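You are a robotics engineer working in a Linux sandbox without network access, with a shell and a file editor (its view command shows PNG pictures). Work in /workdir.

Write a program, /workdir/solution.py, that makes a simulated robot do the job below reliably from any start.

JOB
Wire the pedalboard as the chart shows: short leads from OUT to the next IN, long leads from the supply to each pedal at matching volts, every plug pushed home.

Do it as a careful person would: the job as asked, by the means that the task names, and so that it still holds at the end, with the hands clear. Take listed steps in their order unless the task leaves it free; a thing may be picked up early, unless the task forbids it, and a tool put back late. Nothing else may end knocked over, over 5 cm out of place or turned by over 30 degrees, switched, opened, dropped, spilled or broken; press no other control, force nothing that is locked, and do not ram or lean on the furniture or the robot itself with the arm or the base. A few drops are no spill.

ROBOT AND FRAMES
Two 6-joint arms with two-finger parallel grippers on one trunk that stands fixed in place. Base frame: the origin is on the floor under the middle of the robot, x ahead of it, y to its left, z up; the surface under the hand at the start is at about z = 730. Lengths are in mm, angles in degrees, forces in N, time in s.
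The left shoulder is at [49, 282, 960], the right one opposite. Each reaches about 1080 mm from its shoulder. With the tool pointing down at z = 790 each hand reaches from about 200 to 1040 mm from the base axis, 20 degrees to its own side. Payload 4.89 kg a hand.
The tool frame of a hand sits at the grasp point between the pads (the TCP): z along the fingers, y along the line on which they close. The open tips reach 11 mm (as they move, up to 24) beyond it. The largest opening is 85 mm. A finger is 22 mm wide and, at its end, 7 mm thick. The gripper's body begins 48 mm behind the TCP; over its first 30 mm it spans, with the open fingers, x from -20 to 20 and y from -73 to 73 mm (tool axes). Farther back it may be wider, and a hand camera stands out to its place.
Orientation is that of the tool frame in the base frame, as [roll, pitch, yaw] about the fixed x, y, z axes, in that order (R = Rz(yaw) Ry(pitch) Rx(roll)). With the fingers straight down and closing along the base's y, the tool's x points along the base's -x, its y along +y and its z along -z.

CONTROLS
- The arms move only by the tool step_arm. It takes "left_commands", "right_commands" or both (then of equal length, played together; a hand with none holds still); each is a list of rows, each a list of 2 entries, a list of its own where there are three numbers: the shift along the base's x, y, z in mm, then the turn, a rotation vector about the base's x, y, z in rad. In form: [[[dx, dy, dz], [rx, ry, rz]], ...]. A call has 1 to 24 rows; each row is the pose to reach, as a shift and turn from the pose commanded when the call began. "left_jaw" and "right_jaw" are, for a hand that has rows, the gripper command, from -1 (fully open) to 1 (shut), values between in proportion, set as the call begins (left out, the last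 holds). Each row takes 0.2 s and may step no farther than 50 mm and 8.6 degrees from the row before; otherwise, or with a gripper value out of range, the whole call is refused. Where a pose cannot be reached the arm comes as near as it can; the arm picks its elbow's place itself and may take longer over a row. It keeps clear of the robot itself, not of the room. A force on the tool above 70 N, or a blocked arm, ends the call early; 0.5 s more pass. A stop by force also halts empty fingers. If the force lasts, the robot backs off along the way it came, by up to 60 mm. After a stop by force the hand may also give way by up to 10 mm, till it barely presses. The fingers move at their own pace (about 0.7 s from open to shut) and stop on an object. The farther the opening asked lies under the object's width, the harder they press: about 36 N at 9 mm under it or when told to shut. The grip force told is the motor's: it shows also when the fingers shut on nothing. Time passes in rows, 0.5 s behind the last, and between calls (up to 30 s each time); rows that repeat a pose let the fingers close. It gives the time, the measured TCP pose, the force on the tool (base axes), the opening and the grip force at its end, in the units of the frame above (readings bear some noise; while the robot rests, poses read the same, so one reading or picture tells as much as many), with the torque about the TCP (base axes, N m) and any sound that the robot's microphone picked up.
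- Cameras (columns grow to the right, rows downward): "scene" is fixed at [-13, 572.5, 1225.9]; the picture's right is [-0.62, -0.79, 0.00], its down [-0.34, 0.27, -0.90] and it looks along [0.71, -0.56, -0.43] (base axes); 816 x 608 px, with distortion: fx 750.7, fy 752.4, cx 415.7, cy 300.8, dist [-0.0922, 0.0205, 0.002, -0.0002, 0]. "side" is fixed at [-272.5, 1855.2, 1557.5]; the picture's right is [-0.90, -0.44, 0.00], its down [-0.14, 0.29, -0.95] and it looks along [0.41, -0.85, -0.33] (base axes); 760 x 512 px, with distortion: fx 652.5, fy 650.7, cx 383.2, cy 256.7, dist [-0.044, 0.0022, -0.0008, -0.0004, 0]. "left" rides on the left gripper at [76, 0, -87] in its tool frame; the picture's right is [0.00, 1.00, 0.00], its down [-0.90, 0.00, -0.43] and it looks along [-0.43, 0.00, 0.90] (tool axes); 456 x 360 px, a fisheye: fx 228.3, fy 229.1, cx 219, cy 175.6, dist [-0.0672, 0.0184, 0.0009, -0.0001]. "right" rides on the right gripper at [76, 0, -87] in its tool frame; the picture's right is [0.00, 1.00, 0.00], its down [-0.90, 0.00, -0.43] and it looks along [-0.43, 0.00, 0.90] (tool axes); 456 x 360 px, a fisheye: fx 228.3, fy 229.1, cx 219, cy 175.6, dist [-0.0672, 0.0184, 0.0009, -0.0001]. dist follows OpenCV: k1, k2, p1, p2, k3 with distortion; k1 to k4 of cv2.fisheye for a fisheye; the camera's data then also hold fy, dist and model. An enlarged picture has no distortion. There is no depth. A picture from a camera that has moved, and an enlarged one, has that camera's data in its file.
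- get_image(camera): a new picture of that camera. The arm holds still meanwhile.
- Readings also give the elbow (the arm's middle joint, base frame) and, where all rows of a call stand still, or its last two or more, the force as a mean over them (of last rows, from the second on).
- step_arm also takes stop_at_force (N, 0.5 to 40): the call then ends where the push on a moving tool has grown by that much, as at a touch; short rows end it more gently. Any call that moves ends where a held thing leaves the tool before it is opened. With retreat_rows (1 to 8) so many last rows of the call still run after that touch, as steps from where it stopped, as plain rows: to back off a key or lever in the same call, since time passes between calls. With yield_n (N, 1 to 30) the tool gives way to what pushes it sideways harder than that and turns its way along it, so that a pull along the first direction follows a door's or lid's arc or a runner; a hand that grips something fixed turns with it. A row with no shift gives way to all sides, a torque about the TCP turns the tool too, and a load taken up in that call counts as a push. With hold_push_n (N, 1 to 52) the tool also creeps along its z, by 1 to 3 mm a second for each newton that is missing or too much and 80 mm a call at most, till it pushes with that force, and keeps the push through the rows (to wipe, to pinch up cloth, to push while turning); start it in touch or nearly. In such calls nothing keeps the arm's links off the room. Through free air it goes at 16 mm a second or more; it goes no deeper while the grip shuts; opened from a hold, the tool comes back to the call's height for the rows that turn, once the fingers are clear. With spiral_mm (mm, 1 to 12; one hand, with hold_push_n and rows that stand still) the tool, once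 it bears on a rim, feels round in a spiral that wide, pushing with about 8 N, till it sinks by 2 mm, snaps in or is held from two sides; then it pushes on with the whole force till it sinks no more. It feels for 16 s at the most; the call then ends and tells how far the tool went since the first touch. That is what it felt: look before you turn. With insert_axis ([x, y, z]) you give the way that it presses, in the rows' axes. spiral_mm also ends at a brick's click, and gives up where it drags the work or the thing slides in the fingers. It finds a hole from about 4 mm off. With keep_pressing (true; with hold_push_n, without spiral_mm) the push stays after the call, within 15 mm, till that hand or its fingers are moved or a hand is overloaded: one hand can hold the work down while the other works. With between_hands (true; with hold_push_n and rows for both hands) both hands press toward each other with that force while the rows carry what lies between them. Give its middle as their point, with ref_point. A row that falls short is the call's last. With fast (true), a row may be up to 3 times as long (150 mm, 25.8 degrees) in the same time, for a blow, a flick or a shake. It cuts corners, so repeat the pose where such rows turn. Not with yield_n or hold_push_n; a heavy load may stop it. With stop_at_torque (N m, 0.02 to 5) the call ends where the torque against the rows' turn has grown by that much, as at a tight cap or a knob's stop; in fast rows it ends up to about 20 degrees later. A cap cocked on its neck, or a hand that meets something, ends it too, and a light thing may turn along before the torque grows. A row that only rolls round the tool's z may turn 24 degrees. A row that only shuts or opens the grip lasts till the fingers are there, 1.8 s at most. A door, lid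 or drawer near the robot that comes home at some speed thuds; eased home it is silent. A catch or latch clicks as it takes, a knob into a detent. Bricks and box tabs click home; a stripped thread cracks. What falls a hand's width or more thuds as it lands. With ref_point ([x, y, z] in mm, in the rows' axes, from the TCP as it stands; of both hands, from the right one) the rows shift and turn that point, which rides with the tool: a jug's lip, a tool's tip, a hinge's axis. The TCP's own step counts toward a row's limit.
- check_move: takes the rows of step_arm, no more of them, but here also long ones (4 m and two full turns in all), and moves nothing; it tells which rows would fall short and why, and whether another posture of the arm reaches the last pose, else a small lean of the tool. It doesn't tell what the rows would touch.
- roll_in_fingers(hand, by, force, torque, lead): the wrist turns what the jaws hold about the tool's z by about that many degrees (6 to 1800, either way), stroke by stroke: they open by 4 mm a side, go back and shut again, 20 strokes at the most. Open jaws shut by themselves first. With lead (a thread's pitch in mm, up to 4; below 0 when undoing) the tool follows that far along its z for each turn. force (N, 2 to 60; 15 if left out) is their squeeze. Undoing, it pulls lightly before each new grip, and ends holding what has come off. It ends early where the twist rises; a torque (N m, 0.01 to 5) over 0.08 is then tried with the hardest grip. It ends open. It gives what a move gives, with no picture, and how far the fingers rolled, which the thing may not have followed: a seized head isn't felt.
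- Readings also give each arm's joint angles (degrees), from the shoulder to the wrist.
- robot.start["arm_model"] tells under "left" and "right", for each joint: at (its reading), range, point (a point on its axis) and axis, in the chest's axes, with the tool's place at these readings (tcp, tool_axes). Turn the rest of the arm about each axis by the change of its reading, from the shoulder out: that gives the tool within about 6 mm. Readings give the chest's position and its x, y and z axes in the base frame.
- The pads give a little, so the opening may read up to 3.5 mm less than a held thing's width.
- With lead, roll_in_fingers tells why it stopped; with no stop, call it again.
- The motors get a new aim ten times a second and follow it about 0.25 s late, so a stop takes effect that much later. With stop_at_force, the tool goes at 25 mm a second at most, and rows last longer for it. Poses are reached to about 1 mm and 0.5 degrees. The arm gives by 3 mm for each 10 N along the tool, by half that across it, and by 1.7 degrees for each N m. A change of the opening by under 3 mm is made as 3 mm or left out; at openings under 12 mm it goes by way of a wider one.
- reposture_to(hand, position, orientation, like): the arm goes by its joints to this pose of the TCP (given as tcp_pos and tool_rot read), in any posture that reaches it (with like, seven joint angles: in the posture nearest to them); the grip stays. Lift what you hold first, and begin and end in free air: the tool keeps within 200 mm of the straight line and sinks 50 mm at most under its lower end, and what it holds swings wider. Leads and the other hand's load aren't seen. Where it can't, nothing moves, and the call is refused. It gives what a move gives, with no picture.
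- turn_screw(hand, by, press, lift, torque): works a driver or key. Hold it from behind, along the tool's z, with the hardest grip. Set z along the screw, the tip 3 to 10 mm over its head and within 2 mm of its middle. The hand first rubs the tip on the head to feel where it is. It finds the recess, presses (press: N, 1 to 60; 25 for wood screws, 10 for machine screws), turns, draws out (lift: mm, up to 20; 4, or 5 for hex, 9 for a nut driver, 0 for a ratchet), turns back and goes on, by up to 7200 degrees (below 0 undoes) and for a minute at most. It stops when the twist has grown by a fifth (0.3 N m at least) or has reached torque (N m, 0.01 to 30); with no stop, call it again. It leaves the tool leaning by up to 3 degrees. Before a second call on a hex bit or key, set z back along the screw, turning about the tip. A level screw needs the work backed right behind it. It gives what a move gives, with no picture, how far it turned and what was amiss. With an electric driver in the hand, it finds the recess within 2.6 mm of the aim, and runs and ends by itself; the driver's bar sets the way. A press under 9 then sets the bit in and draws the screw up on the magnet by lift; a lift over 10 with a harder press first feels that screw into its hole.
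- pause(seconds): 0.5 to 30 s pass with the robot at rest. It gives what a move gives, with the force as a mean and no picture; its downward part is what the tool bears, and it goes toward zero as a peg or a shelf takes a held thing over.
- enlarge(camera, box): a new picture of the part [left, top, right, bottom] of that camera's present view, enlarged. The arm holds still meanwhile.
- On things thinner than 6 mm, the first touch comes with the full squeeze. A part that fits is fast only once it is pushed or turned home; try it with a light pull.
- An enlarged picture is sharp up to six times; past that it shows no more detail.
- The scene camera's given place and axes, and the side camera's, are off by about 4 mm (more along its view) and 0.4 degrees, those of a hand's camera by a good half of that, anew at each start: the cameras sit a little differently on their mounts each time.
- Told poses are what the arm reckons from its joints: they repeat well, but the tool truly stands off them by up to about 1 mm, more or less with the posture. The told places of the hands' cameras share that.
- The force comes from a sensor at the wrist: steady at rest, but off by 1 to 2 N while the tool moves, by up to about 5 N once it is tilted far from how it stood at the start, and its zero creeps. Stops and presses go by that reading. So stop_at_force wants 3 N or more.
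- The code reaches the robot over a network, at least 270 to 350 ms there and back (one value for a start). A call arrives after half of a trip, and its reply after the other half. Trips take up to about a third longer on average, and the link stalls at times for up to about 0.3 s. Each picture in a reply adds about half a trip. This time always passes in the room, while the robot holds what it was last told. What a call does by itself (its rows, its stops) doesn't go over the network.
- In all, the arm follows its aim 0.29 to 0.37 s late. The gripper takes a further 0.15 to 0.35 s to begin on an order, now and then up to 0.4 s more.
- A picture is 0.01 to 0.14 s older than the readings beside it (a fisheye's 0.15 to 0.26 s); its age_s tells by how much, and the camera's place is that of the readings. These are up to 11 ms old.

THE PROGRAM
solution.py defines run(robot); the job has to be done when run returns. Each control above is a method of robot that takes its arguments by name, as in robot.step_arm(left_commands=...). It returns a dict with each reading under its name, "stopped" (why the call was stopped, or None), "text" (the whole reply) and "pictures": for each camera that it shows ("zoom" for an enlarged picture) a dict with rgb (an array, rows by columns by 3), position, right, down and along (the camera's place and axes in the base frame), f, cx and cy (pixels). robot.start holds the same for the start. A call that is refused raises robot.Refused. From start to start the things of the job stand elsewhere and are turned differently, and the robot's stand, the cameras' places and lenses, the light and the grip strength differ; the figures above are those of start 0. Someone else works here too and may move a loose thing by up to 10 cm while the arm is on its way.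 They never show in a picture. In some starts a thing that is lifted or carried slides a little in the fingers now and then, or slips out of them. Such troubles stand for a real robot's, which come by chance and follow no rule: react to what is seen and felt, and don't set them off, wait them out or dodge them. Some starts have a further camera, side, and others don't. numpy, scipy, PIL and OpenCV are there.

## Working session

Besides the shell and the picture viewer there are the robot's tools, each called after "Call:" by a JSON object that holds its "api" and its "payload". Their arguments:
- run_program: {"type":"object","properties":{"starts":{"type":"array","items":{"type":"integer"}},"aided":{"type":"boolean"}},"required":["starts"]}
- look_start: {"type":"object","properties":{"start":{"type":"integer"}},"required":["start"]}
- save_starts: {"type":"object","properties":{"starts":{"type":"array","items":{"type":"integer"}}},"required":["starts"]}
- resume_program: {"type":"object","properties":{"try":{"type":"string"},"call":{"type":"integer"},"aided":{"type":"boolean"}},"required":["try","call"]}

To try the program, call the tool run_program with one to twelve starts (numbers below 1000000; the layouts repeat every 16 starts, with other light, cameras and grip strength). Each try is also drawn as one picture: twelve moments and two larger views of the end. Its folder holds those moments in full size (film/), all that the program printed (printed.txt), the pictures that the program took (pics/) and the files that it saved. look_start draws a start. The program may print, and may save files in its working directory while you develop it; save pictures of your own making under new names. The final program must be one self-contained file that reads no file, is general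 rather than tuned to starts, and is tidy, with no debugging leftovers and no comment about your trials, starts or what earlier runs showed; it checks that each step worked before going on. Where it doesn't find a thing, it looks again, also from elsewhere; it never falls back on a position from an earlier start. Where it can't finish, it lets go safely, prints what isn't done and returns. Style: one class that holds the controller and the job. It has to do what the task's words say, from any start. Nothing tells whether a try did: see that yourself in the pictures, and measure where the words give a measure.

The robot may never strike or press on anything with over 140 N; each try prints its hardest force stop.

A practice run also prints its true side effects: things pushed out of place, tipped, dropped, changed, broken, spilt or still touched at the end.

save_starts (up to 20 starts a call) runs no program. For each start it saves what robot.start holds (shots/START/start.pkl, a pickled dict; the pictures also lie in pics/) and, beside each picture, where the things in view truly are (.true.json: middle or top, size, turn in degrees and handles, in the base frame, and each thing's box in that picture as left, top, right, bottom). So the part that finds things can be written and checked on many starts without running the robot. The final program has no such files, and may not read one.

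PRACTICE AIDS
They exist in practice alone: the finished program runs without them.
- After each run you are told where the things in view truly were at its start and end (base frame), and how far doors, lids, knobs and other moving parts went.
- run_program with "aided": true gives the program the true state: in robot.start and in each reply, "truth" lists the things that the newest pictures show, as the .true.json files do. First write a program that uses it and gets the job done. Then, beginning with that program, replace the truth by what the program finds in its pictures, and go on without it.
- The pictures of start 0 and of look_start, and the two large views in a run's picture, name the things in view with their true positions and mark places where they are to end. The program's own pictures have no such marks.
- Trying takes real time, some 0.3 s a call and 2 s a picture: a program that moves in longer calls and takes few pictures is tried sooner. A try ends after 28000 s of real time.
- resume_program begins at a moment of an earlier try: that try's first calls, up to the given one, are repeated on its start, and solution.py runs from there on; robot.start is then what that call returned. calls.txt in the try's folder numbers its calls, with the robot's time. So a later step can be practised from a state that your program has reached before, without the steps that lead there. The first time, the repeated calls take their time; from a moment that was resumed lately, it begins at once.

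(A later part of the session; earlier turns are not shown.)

```bash
cd /workdir; python3 ov.py 022 | grep -v END | sed 's/ [rpwby]:[A-Z0-9]*\( \|$\)/ /g; s/ [rpwby]:[A-Z0-9]*\( \|$\)/ /g'; cat runs/022*/printed.txt | head -5; grep "inspect (" runs/022_start209/log.txt | awk '{printf "%s ", $(NF-1)}'; echo; grep -h "heard" runs/022*/log.txt runs/021*/log.txt | sed "s/.*heard': //" | sort | uniq -c
```

```text
    clear[W@0] p:CHOUT[NW@130] p:CHOUT[ubb@143] b:PO9[GP@208] y:DE18 
    clear[xPxPxPP@0] p:CHOUT[NW@179] p:CHOUT[u@192] p:DEIN[u@225] b:DE18 AGAINDELAY,18 V 0.80@450
    clear[PWPP@0] p:CHOUT[u@182] b:PO18 b:DE18[GP@327] b:DE18[GP@351] b:DE18[GP@376] 
    clear[PW@0] p:DEIN y:DE18 AGAINPOWER,9 V 0.80@398 AGAINDELAY,18 V 1.00@410 AGAINDELAY,IN 0.80@422 AGAINCHORUS,OUT 0.80@434 AGAINCHORUS,9 V 0.80@446
    clear[WPP@0] p:DEIN y:DE18 
    clear[PW@0] r:CHIN[u@117] p:CHOUT[NxP@147] p:CHOUT[NxP@156] p:CHOUT[NW@165] w:PO12 w:DR12
    clear[WPxPPP@0] r:DROUT[NP@131] p:DEIN y:DE18 
    clear r:CHIN[u@88] b:PO12 b:DR12
    clear[PW@0] r:DROUT[NP@87] r:CHIN[ubbbbbbbbIML@136] w:PO9 w:CH9 
    clear[PWPPP@0] p:DEIN b:PO9[NP@258] b:PO9[GP@276] b:PO9[u@300] b:CH9 
    clear[PWP@0] r:CHIN[uML@137] p:CHOUT[NW@192] p:CHOUT[GP@205] b:PO12 b:DR12
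    clear[WxPPP@0] r:CHIN[u@145] p:CHOUT[u@176] y:PO18 y:DE18[u@321] b:DR12[NxP@385] b:DR12[NP@400] 
0.20 0.60 -0.20 0.80 0.60 0.20 0.60 -0.20 0.00 0.20 0.00 
    240 'snap'}
```

```bash
cd /workdir && ls && wc -l sol.py solution.py dev.py && diff sol.py sol_v8.py && echo same
```

```text
base.py
core.py
crop.py
dev.py
e1.py
e2.py
endv.py
exp.py
hl.py
holds.pkl
lib.py
mkres.py
mont.py
off.py
ov.py
pics
runs
seq.py
shots
show.py
sol.py
sol_v1.py
sol_v2.py
sol_v3.py
sol_v4.py
sol_v5.py
sol_v6.py
sol_v7.py
sol_v8.py
solution.py
start0
t1.py
t10.py
t11.py
t12.py
t13.py
t14.py
t15.py
t16.py
t17.py
t18.py
t19.py
t2.py
t20.py
t21.py
t22.py
t23.py
t24.py
t25.py
t26.py
t27.py
t28.py
t29.py
t3.py
t30.py
t31.py
t4.py
t5.py
t6.py
t7.py
t8.py
t9.py
top.py
v
vis.py
  1107 sol.py
  1179 solution.py
    72 dev.py
  2358 total
same
```

```bash
cd /workdir && sed -n 1,560p sol.py
```

```text
"""Wire a pedalboard with two arms, guided by the cameras on the hands.

Lengths are in mm, angles in degrees and forces in N, in the robot's base frame.
A hand's state is (x, y, z, yaw, pitch): fingers down, its camera behind them,
looking along yaw. The sockets face the robot, so plugs go in along +x.
"""
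from types import SimpleNamespace

import cv2
import numpy as np
from scipy.ndimage import gaussian_filter, gaussian_filter1d, map_coordinates
from scipy.optimize import least_squares
from scipy.spatial.transform import Rotation

SIDE = {"left": 1.0, "right": -1.0}
OTHER = {"left": "right", "right": "left"}

# The gripper. OUTLINE rows: height over the tips, half width beyond the pad, half depth.
OPEN = 85.0
TIPS = 24.2
TIPS_OPEN = 11.0
OUTLINE = [(0, 6.5, 11), (6, 14.5, 11), (20, 14.5, 11), (40, 14.5, 13), (47, 30, 15),
           (57, 36, 15), (76, 46, 20)]
# Points on a finger's silhouette in its own camera, from the middle of the pad's lower edge.
FINGER = np.array([(10.2, 2.5, -2.5), (11, 6.45, -6.2), (11, 6.45, -9.2), (-11, 0, -8.2),
                   (-11, 0, -20), (-11, 0, -32), (-11, 1.5, -37.5), (0, 0, 0)])

# The leads: a square body with a pin before it and a tapered sleeve behind it.
PATCH = SimpleNamespace(body=28.0, width=14.0, pin=30.0, pin_radius=3.15, cable=170.0, cable_radius=2.4, push=40.0)
POWER = SimpleNamespace(body=24.0, width=12.0, pin=10.0, pin_radius=2.5, cable=450.0, cable_radius=2.0, push=24.0)
SLEEVE = 10.0
LEADS = {"red": PATCH, "purple": PATCH, "black": POWER, "white": POWER, "yellow": POWER}
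GRIP_BEHIND_FRONT = 18.0
# Where a held plug is searched for edges, ahead of the TCP.
ALONG = np.arange(-45.0, 75.0, 0.1)

# The board: each unit's place to the left of the middle pedal, and its sockets from there.
UNITS = {
    "DRIVE": (120.0, {"IN": 31.0, "12 V": 0.0, "OUT": -31.0}),
    "CHORUS": (0.0, {"IN": 31.0, "9 V": 0.0, "OUT": -31.0}),
    "DELAY": (-120.0, {"IN": 31.0, "18 V": 0.0, "OUT": -31.0}),
    "POWER": (-254.0, {"9 V": 36.0, "12 V": 0.0, "18 V": -36.0}),
}
SOCKET_HEIGHT = 41.0
SOCKET_RECESS = 0.6
PEDAL_HEIGHT = 59.0
# Solid parts as (front, back, right, left, height), from the sockets' face and the middle pedal.
SOLIDS = [(-2, 135, -331, 192, 22), (0, 120, -316, 166, PEDAL_HEIGHT), (30, 120, -166, 166, 77)]

# The chart.
SHORT_RUNS = [(("DRIVE", "OUT"), ("CHORUS", "IN")), (("CHORUS", "OUT"), ("DELAY", "IN"))]
LONG_RUNS = [(("POWER", "9 V"), ("CHORUS", "9 V")), (("POWER", "12 V"), ("DRIVE", "12 V")),
             (("POWER", "18 V"), ("DELAY", "18 V"))]

# The map of the table at 1 mm a cell: its corner from the board, and its size.
MAP_CORNER = np.array([-430.0, -600.0])
MAP_SIZE = (550, 1150)

# Heights of the TCP over the table: empty, and with a plug skimming, carried and hanging by its lead.
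HOVER = 118.0
SKIM = 48.0
CARRY = 88.0
HANG = 240.0

ATTEMPTS = 8
ROUNDS = 3
# How far a plug that is home may seem to stand out, and the opening that goes round a cable.
HOME = 0.7
PINCH = 15.0
# How far before the sockets there is open table, and up to what length a cable steers its plug.
OPEN_TABLE = 180.0
STIFF = 75.0
# Ways from a long lead's seated plug: stretched clear of the short leads, and swung toward the board.
STRETCH = 130.0
SWING = 107.0
# Where a pin feels for its socket, one after the other: upward and leftward of the best guess.
PROBES = [(0, 0), (0, 0), (2, 0), (-2, 0), (0, 1.5), (0, -1.5), (4, 0), (-4, 0)]


class PedalboardWiring:
    """Finds the board and the leads, and plugs the leads in one end at a time."""

    def __init__(self, robot):
        self.robot = robot
        self.reply = robot.start
        self.table = 730.0
        self.board = None
        self.touch = {}
        self.units = {hand: {} for hand in SIDE}
        self.seated = {}
        self.snapped = False
        self.missed = []
        self.layers = {colour: np.zeros(MAP_SIZE, np.float32) for colour in LEADS}
        self.slant = np.zeros((*MAP_SIZE, 2), np.float32)
        self.quality = np.zeros(MAP_SIZE, np.float32)
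        self.mount = {}
        for hand in SIDE:
            place, axes = self.pose(hand)
            picture = robot.start["pictures"][hand]
            view = np.array([picture[name] for name in ("right", "down", "along")])
            self.mount[hand] = ((picture["position"] - place) @ axes, view @ axes)

    # ------------------------------------------------------------------ geometry

    @staticmethod
    def turn(yaw, pitch=0.0):
        """Rotation that faces along yaw; a positive pitch dips the front."""
        return Rotation.from_euler("yz", [pitch, yaw], degrees=True).as_matrix()

    @staticmethod
    def wrap(angle):
        return (angle + 180.0) % 360.0 - 180.0

    @staticmethod
    def ramp(value, low, high):
        return np.clip((value - low) / (high - low), 0.0, 1.0)

    @staticmethod
    def grid(origin, first, second, shape):
        """Points of a plane: origin + i * first + j * second."""
        i, j = np.indices(shape)[..., None]
        return np.asarray(origin, float) + i * np.asarray(first) + j * np.asarray(second)

    def socket_place(self, socket, hand=None):
        """A socket's mouth, as the given hand measured it if it did."""
        unit, name = socket
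        offset, sockets = UNITS[unit]
        seen = self.units.get(hand) or {unit: self.board + [0.0, offset]}
        x, y = np.mean([place[0] for place in seen.values()]), seen[unit][1] + sockets[name]
        return np.array([x, y, self.touch.get(hand, self.table) + SOCKET_HEIGHT])

    def solids(self):
        """Boxes (front, back, right, left, height) of the board and of the seated plugs."""
        face, middle = self.board
        boxes = [np.add(box, [face, face, middle, middle, 0]) for box in SOLIDS]
        for socket, colour in self.seated.items():
            kind, (x, y, _) = LEADS[colour], self.socket_place(socket)
            half = kind.width / 2
            boxes.append(np.array([x - kind.body - SLEEVE, x, y - half, y + half, SOCKET_HEIGHT + half]))
        return boxes

    def hanging(self, but):
        """Boxes round the cables that hang from the seated plugs, but for one lead's."""
        face, spans = self.board[0], {}
        for socket, colour in self.seated.items():
            if colour != but:
                spans.setdefault(colour if LEADS[colour] is PATCH else socket, []).append(self.socket_place(socket)[1])
        return [(face - (105.0 if len(span) > 1 else 75.0), face, min(span) - 6.0, max(span) + 6.0, SOCKET_HEIGHT)
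                for span in spans.values()]

    def has_room(self, colour, place, yaw, gap, tips=0.0):
        """Whether the gripper fits at a lead, with its tips that high over the table."""
        steps = np.linspace(-1, 1, 9)
        points = np.array([(depth * a, (gap / 2 + width) * b, height + tips)
                           for height, width, depth in OUTLINE for a in (-1, 0, 1) for b in steps])
        x, y, z = (points @ self.turn(yaw).T + [*place, 0.0]).T
        margin = 2.5
        return not any(((x > front - margin) & (x < back + margin) & (y > right - margin)
                        & (y < left + margin) & (z < height + margin)).any()
                       for front, back, right, left, height in self.solids() + self.hanging(colour))

    def anchor(self, colour):
        """Where a lead's cable leaves its seated plug, or None while both ends are loose."""
        for socket, seated in self.seated.items():
            if seated == colour:
                return self.socket_place(socket)[:2] - [LEADS[colour].body + SLEEVE, 0.0]
        return None

    def within_tether(self, colour, place, behind=0.0):
        """The nearest place to which a loose plug, or its cable that far behind it, goes without pulling."""
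        place, anchor = np.asarray(place, float), self.anchor(colour)
        if anchor is None:
            return place
        distance = np.linalg.norm(place - anchor)
        return anchor + (place - anchor) * np.clip((LEADS[colour].cable - 5.0 - behind) / distance, 0.0, 1.0)

    def stretched(self, colour, way, slack=30.0):
        """Where a lead's loose plug is when its cable runs that way from the seated one."""
        return self.anchor(colour) + (LEADS[colour].cable - slack) * self.turn(way)[:2, 0]

    # -------------------------------------------------------------------- motion

    def pose(self, hand):
        axes = Rotation.from_euler("xyz", self.reply[hand + "_tool_rot"], degrees=True)
        return np.array(self.reply[hand + "_tcp_pos"]), axes.as_matrix()

    def state(self, hand):
        place, axes = self.pose(hand)
        yaw, pitch = np.degrees([np.arctan2(-axes[0, 1], axes[1, 1]), np.arcsin(axes[2, 0])])
        return np.array([*place, yaw, pitch])

    def gap(self, hand):
        return self.reply[hand + "_finger_gap"]

    def track(self, hand, path, step, swing):
        """States from the present one through a path, at most step and swing apart."""
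        states = [self.state(hand)]
        for goal in path:
            goal = np.r_[goal, 0.0, 0.0][:5]
            change = goal - states[-1]
            count = max(np.linalg.norm(change[:3]) / step, np.linalg.norm(change[3:]) / swing, 1)
            states.extend(np.linspace(states[-1], goal, int(np.ceil(count)) + 1)[1:])
        return states[1:]

    def rows(self, hand, states):
        place, axes = self.pose(hand)
        turns = [self.turn(*state[3:]) @ np.diag([-1.0, 1.0, -1.0]) @ axes.T for state in states]
        return [[(state[:3] - place).tolist(), Rotation.from_matrix(turn).as_rotvec().tolist()]
                for state, turn in zip(states, turns)]

    def move(self, paths, gap=None, step=45.0, rest=1, **options):
        """Take each hand along its path. False if the move was stopped on the way."""
        tracks = {hand: self.track(hand, path, step, 7.5) for hand, path in paths.items()}
        length = max(map(len, tracks.values()))
        for first in range(0, length, 20):
            rows = list(range(first, min(first + 20, length)))
            rows += rows[-1:] * rest
            for hand, track in tracks.items():
                options[hand + "_commands"] = self.rows(hand, [track[min(i, len(track) - 1)] for i in rows])
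                if gap is not None:
                    options[hand + "_jaw"] = 1.0 - 2.0 * gap / OPEN
            self.step(options)
            if self.reply["stopped"]:
                return False
        return True

    def stay(self, hand, rows, gap=None, **options):
        """Hold a hand's pose for some rows, to work its fingers or to press."""
        options[hand + "_commands"] = [[[0.0] * 3] * 2] * rows
        if gap is not None:
            options[hand + "_jaw"] = 1.0 - 2.0 * gap / OPEN
        self.step(options)

    def step(self, options):
        self.reply = self.robot.step_arm(**options)
        self.snapped |= "snap" in str(self.reply.get("heard"))

    def reaches(self, hand, path):
        self.make_way(hand)
        states = self.track(hand, path, 600.0, 80.0)
        reply = self.robot.check_move(**{hand + "_commands": self.rows(hand, states)})
        return not any("fall short" in name for name in reply)

    def lifted(self, hand, height):
        """The present state, raised to at least that height over the table."""
        state = self.state(hand)
        state[2] = max(state[2], self.table + height)
        return state

    def parked(self, hand):
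        return (380.0, 380.0 * SIDE[hand], self.table + 270.0)

    def make_way(self, hand):
        """Take the other hand aside."""
        other = OTHER[hand]
        if np.linalg.norm(self.state(other)[:3] - self.parked(other)) > 10.0:
            self.move({other: [self.lifted(other, HOVER), self.parked(other)]})

    def send(self, hand, state, gap=OPEN):
        """Bring an empty hand to a state over the work; whether it got there."""
        self.make_way(hand)
        self.move({hand: [self.lifted(hand, HOVER), state]}, gap)
        return np.linalg.norm(self.state(hand)[:3] - state[:3]) < 5.0

    # ------------------------------------------------------------------ pictures

    def look(self, hand, point=None, half=0):
        """A picture from a hand: the whole view, or enlarged round a point."""
        place, axes = self.pose(hand)
        position, view = self.mount[hand]
        camera = {"position": place + axes @ position, "view": view @ axes.T}
        if point is None:
            return {**self.robot.get_image(camera=hand)["pictures"][hand], **camera}
        whole = {**self.robot.start["pictures"][hand], **camera}
        size = np.array(whole["rgb"].shape[1::-1])
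        u, v = np.clip(self.project(whole, point), half, size - half).astype(int).tolist()
        reply = self.robot.enlarge(camera=hand, box=[u - half, v - half, u + half, v + half])
        return {**reply["pictures"]["zoom"], **camera}

    @staticmethod
    def project(picture, points):
        x, y, z = np.moveaxis((points - picture["position"]) @ picture["view"].T, -1, 0)
        if picture.get("model") == "fisheye":
            radius = np.hypot(x, y) + 1e-9
            angle = np.arctan2(radius, z)
            scale = angle * np.polyval([*picture["dist"][::-1], 1.0], angle ** 2) / radius
        else:
            scale = 1.0 / np.maximum(z, 1e-3)
        return np.stack([picture["cx"] + picture["f"] * x * scale,
                         picture["cy"] + picture.get("fy", picture["f"]) * y * scale], -1)

    def sample(self, picture, points, blur=0.6):
        """The colours at a grid of points, and which of them lie in the picture."""
        pixels = self.project(picture, points).astype(np.float32)
        seen = ((pixels > 1) & (pixels < np.array(picture["rgb"].shape[1::-1]) - 2)).all(-1)
        image = cv2.GaussianBlur(picture["rgb"].astype(np.float32), (0, 0), blur)
        return cv2.remap(image, pixels, None, cv2.INTER_LINEAR, borderMode=cv2.BORDER_REPLICATE), seen

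    @staticmethod
    def tint(colours, background):
        """Redness, blueness and brightness against a background, whatever the light."""
        red, green, blue = np.moveaxis(np.log((colours + 4.0) / (background + 4.0)), -1, 0)
        return red - green, blue - green, green

    # --------------------------------------------------------------- calibration

    def calibrate_cameras(self):
        """Fit each camera's mount to the outline of its own fingers over the table."""
        views = {hand: [] for hand in SIDE}
        for gap, tips, aims in ((OPEN, TIPS_OPEN, (-46.0, 46.0)), (20.0, TIPS, (0.0,))):
            self.move({hand: [(400.0, 230.0 * side, self.table + 130.0, 0.0, 15.0)]
                       for hand, side in SIDE.items()}, gap, rest=4)
            for hand in SIDE:
                place, axes = self.pose(hand)
                finger = FINGER + [0.0, self.gap(hand) / 2, tips]
                both = np.r_[finger, finger * [1, -1, 1]]
                for aim in aims:
                    picture = self.look(hand, place + axes @ [0.0, aim, tips - 17.0], 50)
                    views[hand].append((picture, both[both[:, 1] * aim >= 0]))
        return all([self.fit_mount(hand, views[hand]) for hand in SIDE])

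    def fit_mount(self, hand, views):
        position, view = self.mount[hand]
        fields = []
        for picture, _ in views:
            red = gaussian_filter(picture["rgb"][..., 0].astype(float), 1.0)
            dark = (red < 0.68 * np.percentile(red, 70)).astype(np.uint8)
            signed = (cv2.distanceTransform(1 - dark, cv2.DIST_L2, 5)
                      - cv2.distanceTransform(dark, cv2.DIST_L2, 5) + dark - 0.5)
            fields.append(gaussian_filter(signed.astype(float), 1.0) * 120.0 / picture["f"])

        def mount(change):
            return position + change[:3], view @ Rotation.from_rotvec(change[3:], degrees=True).as_matrix()

        def misfit(change):
            camera = dict(zip(("position", "view"), mount(change)))
            errors = [map_coordinates(field, self.project({**picture, **camera}, points).T[::-1],
                                      order=1, mode="nearest")
                      for (picture, points), field in zip(views, fields)]
            return np.r_[np.concatenate(errors) / 0.15, change[:3] / 3.0, change[3:] / 0.25]

        rough = least_squares(misfit, np.zeros(6), loss="soft_l1", f_scale=5.0)
        fit = least_squares(misfit, rough.x, loss="cauchy")
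        self.mount[hand] = mount(fit.x)
        return np.percentile(np.abs(fit.fun[:-6]), 75) < 1.5

    def find_board(self):
        """Find the row of the orange, the blue and the green pedal."""
        for x, spread, pitch in ((520.0, 230.0, -18.0), (600.0, 180.0, -25.0), (440.0, 300.0, -10.0)):
            self.move({hand: [self.lifted(hand, 250.0), (x, spread * side, self.table + 290.0, 0.0, pitch)]
                       for hand, side in SIDE.items()}, OPEN)
            points = self.grid([480.0, -400.0, self.table + PEDAL_HEIGHT], [2, 0, 0], [0, 2, 0], (280, 450))
            score = np.mean([self.match_pedals(self.look(hand), points) for hand in SIDE], 0)
            if score.max() > 0.3:
                self.board = points[np.unravel_index(score.argmax(), score.shape)][:2]
                return True
        return False

    def match_pedals(self, picture, points):
        """For each point, how well the pedals' tops and the board's dark edge fit with the middle front there."""
        table = np.median(picture["rgb"][20:110, 130:330], (0, 1))
        ground, seen = self.sample(picture, points - [0.0, 0.0, PEDAL_HEIGHT])
        dark = (self.ramp(self.tint(ground, table)[2], -0.4, -0.7) * seen).astype(np.float32)
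        colours, seen = self.sample(picture, points)
        red, blue, _ = self.tint(colours, table)
        tops = {"DRIVE": self.ramp(red, 0.15, 0.3) * self.ramp(blue, -0.1, -0.3),
                "CHORUS": self.ramp(red, -0.2, -0.4) * self.ramp(blue, 0.35, 0.55),
                "DELAY": self.ramp(red, -0.3, -0.5) * self.ramp(blue, 0.25, 0.05)}

        def share(mask, front, back, right, left):
            kernel = np.zeros((141, 181), np.float32)
            kernel[70 + front // 2:70 + back // 2, 90 + right // 2:91 + left // 2] = 1
            return cv2.filter2D(mask, -1, kernel / kernel.sum(), borderType=cv2.BORDER_CONSTANT)

        score = (share(dark, 0, 12, -160, 160) - share(dark, -16, -4, -160, 160)) / 5
        for unit, top in tops.items():
            y, top = int(UNITS[unit][0]), (top * seen).astype(np.float32)
            far_edge = np.where(points[..., 1] + y > picture["position"][1],
                                share(top, 40, 118, y + 36, y + 44) - share(top, 40, 118, y + 46, y + 56),
                                share(top, 40, 118, y - 44, y - 36) - share(top, 40, 118, y - 56, y - 46))
            back_edge = share(top, 108, 118, y - 44, y + 44) - share(top, 118, 128, y - 44, y + 44)
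            score += (2 * share(top, 0, 118, y - 44, y + 44) + far_edge + back_edge) / 12
        return score

    def feel_table(self, hand):
        """Touch a bare spot of the table to learn its height as this hand reckons it."""
        spots = [self.board + [x, y * SIDE[hand] - 60.0] for x in (-260, -300, -340) for y in (120, 200, 280)]
        for spot in sorted(spots, key=self.crowding)[:3]:
            self.send(hand, np.array([*spot, self.table + HOVER]), 20.0)
            self.move({hand: [(*spot, self.table + TIPS + 16.0)]})
            touched = not self.move({hand: [(*spot, self.table + TIPS - 12.0)]}, step=2.5, stop_at_force=4)
            height = self.state(hand)[2] - TIPS
            self.move({hand: [self.lifted(hand, HOVER)]})
            if touched and abs(height - self.table) < 8.0:
                self.touch[hand] = height
                return True
        return False

    def measure_sockets(self, hand):
        """Look closely at every unit that this hand reaches, from where it will plug in."""
        for unit in sorted(set(UNITS) - set(self.units[hand]), key=lambda unit: -SIDE[hand] * UNITS[unit][0]):
            mouth = np.array([*(self.board + [0.0, UNITS[unit][0]]), self.touch[hand] + SOCKET_HEIGHT])
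            for back, height in ((55.0, 82.0), (75.0, 95.0), (40.0, 100.0)):
                state = np.array([mouth[0] - back, mouth[1], self.table + height])
                if not self.reaches(hand, [state]) or not self.send(hand, state):
                    break
                picture = self.look(hand, mouth, 70)
                matches = (self.match_sockets(picture, unit, mouth + [ahead, 0.0, 0.0]) for ahead in (0, 12, -12, 24))
                found = next((match for match in matches if match is not None), None)
                if found is not None:
                    self.units[hand][unit] = found
                    self.board = found - [0.0, UNITS[unit][0]]
                    break

    def match_sockets(self, picture, unit, mouth):
        """The middle of a unit's row of sockets, from the outer two; None if they don't show."""
        cell, eye = 0.25, picture["position"]
        half = max(UNITS[unit][1].values())
        radius = np.hypot(*(np.indices((65, 65)) - 32)) * cell
        if unit == "POWER":
            pattern, window = (radius > 5.8) + 0.5 * np.exp(-((radius - 3.2) / 0.5) ** 2), radius < 7.8
        else:
            pattern, window = radius > 4.1, radius < 6.2
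        pattern = gaussian_filter(pattern.astype(np.float32), 1.0)
        for reach in (12.0, 3.0):
            places, scores = [], []
            for side in (half, -half):
                size = int(2 * reach / cell) + 65
                points = self.grid(mouth + [0.0, side - reach - 8.0, -reach - 8.0],
                                   [0, cell, 0], [0, 0, cell], (size, size))
                image = self.sample(picture, points)[0].mean(-1)
                match = cv2.matchTemplate(image, pattern, cv2.TM_CCOEFF_NORMED, mask=window.astype(np.float32))
                match = gaussian_filter(np.nan_to_num(match, posinf=0.0, neginf=0.0), 1.0)
                i, j = np.unravel_index(match.argmax(), match.shape)
                ray = points[i + 32, j + 32] - eye
                places.append(eye + ray * (mouth[2] - eye[2]) / ray[2])
                scores.append(match.max())
            mouth = np.mean(places, 0)
        if min(scores) < 0.5 or np.linalg.norm(places[0] - places[1] - [0.0, 2 * half, 0.0]) > 2.5:
            return None
        return mouth[:2] - [SOCKET_RECESS, 0.0]

    # ----------------------------------------------------------- finding the leads

    def cell(self, place):
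        return np.asarray(place) - self.board - MAP_CORNER

    def read_map(self, layer, places):
        return map_coordinates(layer, np.moveaxis(self.cell(places), -1, 0), order=1)

    def middle(self, colour):
        """The middle of what the map shows of a lead."""
        cells = np.argwhere(self.layers[colour] > 0.5)
        return self.board + MAP_CORNER + (cells.mean(0) if len(cells) else 0.0)

    def crowding(self, place, but=None):
        """How much of the table round a place is covered by leads."""
        square = self.grid(place - 36.0, [2, 0], [0, 2], (37, 37))
        return sum(self.read_map(layer, square).mean() for colour, layer in self.layers.items() if colour != but)

    def in_clear_sight(self, picture, points):
        """Which points neither the open gripper nor a solid hides from the camera."""
        eye = picture["position"]
        x, y, z = np.moveaxis((points - eye) @ picture["view"].T, -1, 0)
        clear = (np.hypot(x, y) < 1.35 * z) & ((y < 0.1 * z) | ((np.abs(x) < 0.26 * z) & (y < 0.5 * z)))
        for front, back, right, left, height in self.solids():
            low = 0.0 if back > self.board[0] + 50.0 else SOCKET_HEIGHT - 8.0
            for level in np.linspace(low, height, 6):
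                part = (eye[2] - self.table - level) / (eye[2] - points[0, 0, 2])
                x, y = (eye[i] + (points[..., i] - eye[i]) * part for i in (0, 1))
                clear &= (x < front - 1) | (x > back + 1) | (y < right - 2) | (y > left + 2)
        return clear

    def lead_layers(self, colours, clear):
        """For each lead, how surely each cell shows it, judged against the table round it."""
        filled = np.where(clear[..., None], colours, np.median(colours[clear], 0))
        table = cv2.medianBlur(filled.astype(np.uint8), 61).astype(np.float32)
        red, blue, light = self.tint(colours, table)
        layers = {"red": self.ramp(red, 0.15, 0.4) * self.ramp(blue, 0.6, 0.45),
                  "purple": self.ramp(blue, 0.36, 0.55) * self.ramp(red, -0.1, 0.0) * self.ramp(red - blue, 0.0, -0.2),
                  "yellow": self.ramp(blue, -0.14, -0.34) * self.ramp(red, 0.3, 0.15)}
        plain = 1.0 - np.max(list(layers.values()), 0)
        grey = self.ramp(blue - red, 0.1, 0.24) * self.ramp(red, 0.05, -0.02)
        # In an overexposed picture only the blue channel tells white from wood.
        glaring = self.ramp((colours - table)[..., 2] / np.maximum(255.0 - table[..., 2], 20.0), 0.5, 0.85)
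        layers["white"] = plain * np.maximum(grey * self.ramp(light, -0.1, 0.05), glaring)
        layers["black"] = plain * np.maximum(grey * self.ramp(light, -0.15, -0.35), self.ramp(light, -0.75, -1.05))
        return {colour: (layer * clear).astype(np.float32) for colour, layer in layers.items()}

    def scan(self, picture, centre, reach):
        """Enter a picture into the map round a centre, wherever it gives the steeper view."""
        low = np.clip(self.cell(centre) - reach, 0, np.subtract(MAP_SIZE, 1)).astype(int)
        high = np.clip(self.cell(centre) + reach, low + 1, MAP_SIZE).astype(int)
        part = np.s_[low[0]:high[0], low[1]:high[1]]
        points = self.grid([*(self.board + MAP_CORNER + low), self.table + 6.5],
                           [1, 0, 0], [0, 1, 0], tuple(high - low))
        drop = picture["position"][2] - self.table
        colours, seen = self.sample(picture, points, max(0.4, 0.35 * picture["f"] / drop))
        clear = seen & self.in_clear_sight(picture, points)
        if clear.sum() < 2000:
            return
        slant = (points - picture["position"])[..., :2] / drop
        quality = 1.0 / (1.0 + np.linalg.norm(slant, axis=-1))
        better = clear & (quality > self.quality[part])
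        self.quality[part][better] = quality[better]
        self.slant[part][better] = slant[better]
        for colour, layer in self.lead_layers(colours, clear).items():
            self.layers[colour][part][better] = layer[better]

    def loose_plugs(self, colour):
        """A lead's plugs on the map, the best fit first: tried where it is thicker than a cable."""
        layer = np.pad(self.layers[colour], 48)
        thick = cv2.GaussianBlur(self.layers[colour], (0, 0), 4.5)
        fits = []
        while len(fits) < 8 and thick.max() > 0.45:
            i, j = np.unravel_index(thick.argmax(), MAP_SIZE)
            cv2.circle(thick, (int(j), int(i)), 16, 0, -1)
            window, slant = layer[i:i + 97, j:j + 97], self.slant[i, j]

            def fit(heading):
                match = cv2.matchTemplate(window, self.plug_pattern(LEADS[colour], heading, slant), cv2.TM_CCORR)
                return match.max(), heading, np.unravel_index(match.argmax(), match.shape)

            heading = max(map(fit, range(-180, 180, 10)))[1]
            score, heading, shift = max(map(fit, range(heading - 8, heading + 9, 2)))
            fits.append(SimpleNamespace(colour=colour, heading=self.wrap(heading), score=score,
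                                        place=self.board + MAP_CORNER + [i - 10, j - 10] + shift))
        plugs = []
        for plug in sorted(fits, key=lambda plug: -plug.score):
            if plug.score > 0.6 and all(np.linalg.norm(plug.place - other.place) > 34.0 for other in plugs):
                plugs.append(plug)
        return plugs

    def plug_pattern(self, kind, heading, slant):
        """Weights that sum to about one over a lying plug, seen at a slant, and its cable."""
        axes, fine = self.turn(heading)[:2, :2], 8

        def draw(back, front, half, height=0.0):
            corners = np.array([(s, t) for s in (back, front) for t in (-half, half)]) @ axes.T
            corners = np.r_[corners + slant * height / 2, corners - slant * height / 2]
            hull = cv2.convexHull(np.round((corners[:, ::-1] + 38) * fine).astype(np.int32))
            return cv2.fillConvexPoly(np.zeros((77, 77), np.uint8), hull, 255, cv2.LINE_AA, 3) / 255.0

        end, half = kind.body / 2, kind.width / 2
        body = draw(-end + 0.7, end - 0.7, half - 0.7, kind.width - 2)
        tail = draw(-end - 20, -end, 1.0) * (1 - body)
        rim = draw(-end - 3.5, end + 3.5, half + 3.5, kind.width - 2) * (1 - body)
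        rim *= 1 - draw(-end - 20, 0, 4.5)
        beyond = draw(end + 11, end + 21, 2.0)
        parts = ((0.8, body), (0.3, tail), (-0.6, rim), (-0.2, beyond))
        return sum(weight * part / part.sum() for weight, part in parts).astype(np.float32)

    def survey(self, viewpoint=0):
        """Map the table with both hands: afresh from the first viewpoint, adding from the others."""
        back, spread, height = ((80.0, 220.0, 270.0), (30.0, 340.0, 220.0), (200.0, 160.0, 220.0))[viewpoint]
        face, middle = self.board
        self.move({hand: [self.lifted(hand, HOVER), (face - back, middle - 50.0 + spread * side, self.table + height)]
                   for hand, side in SIDE.items()}, OPEN)
        if viewpoint == 0:
            for layer in (self.quality, *self.layers.values()):
```

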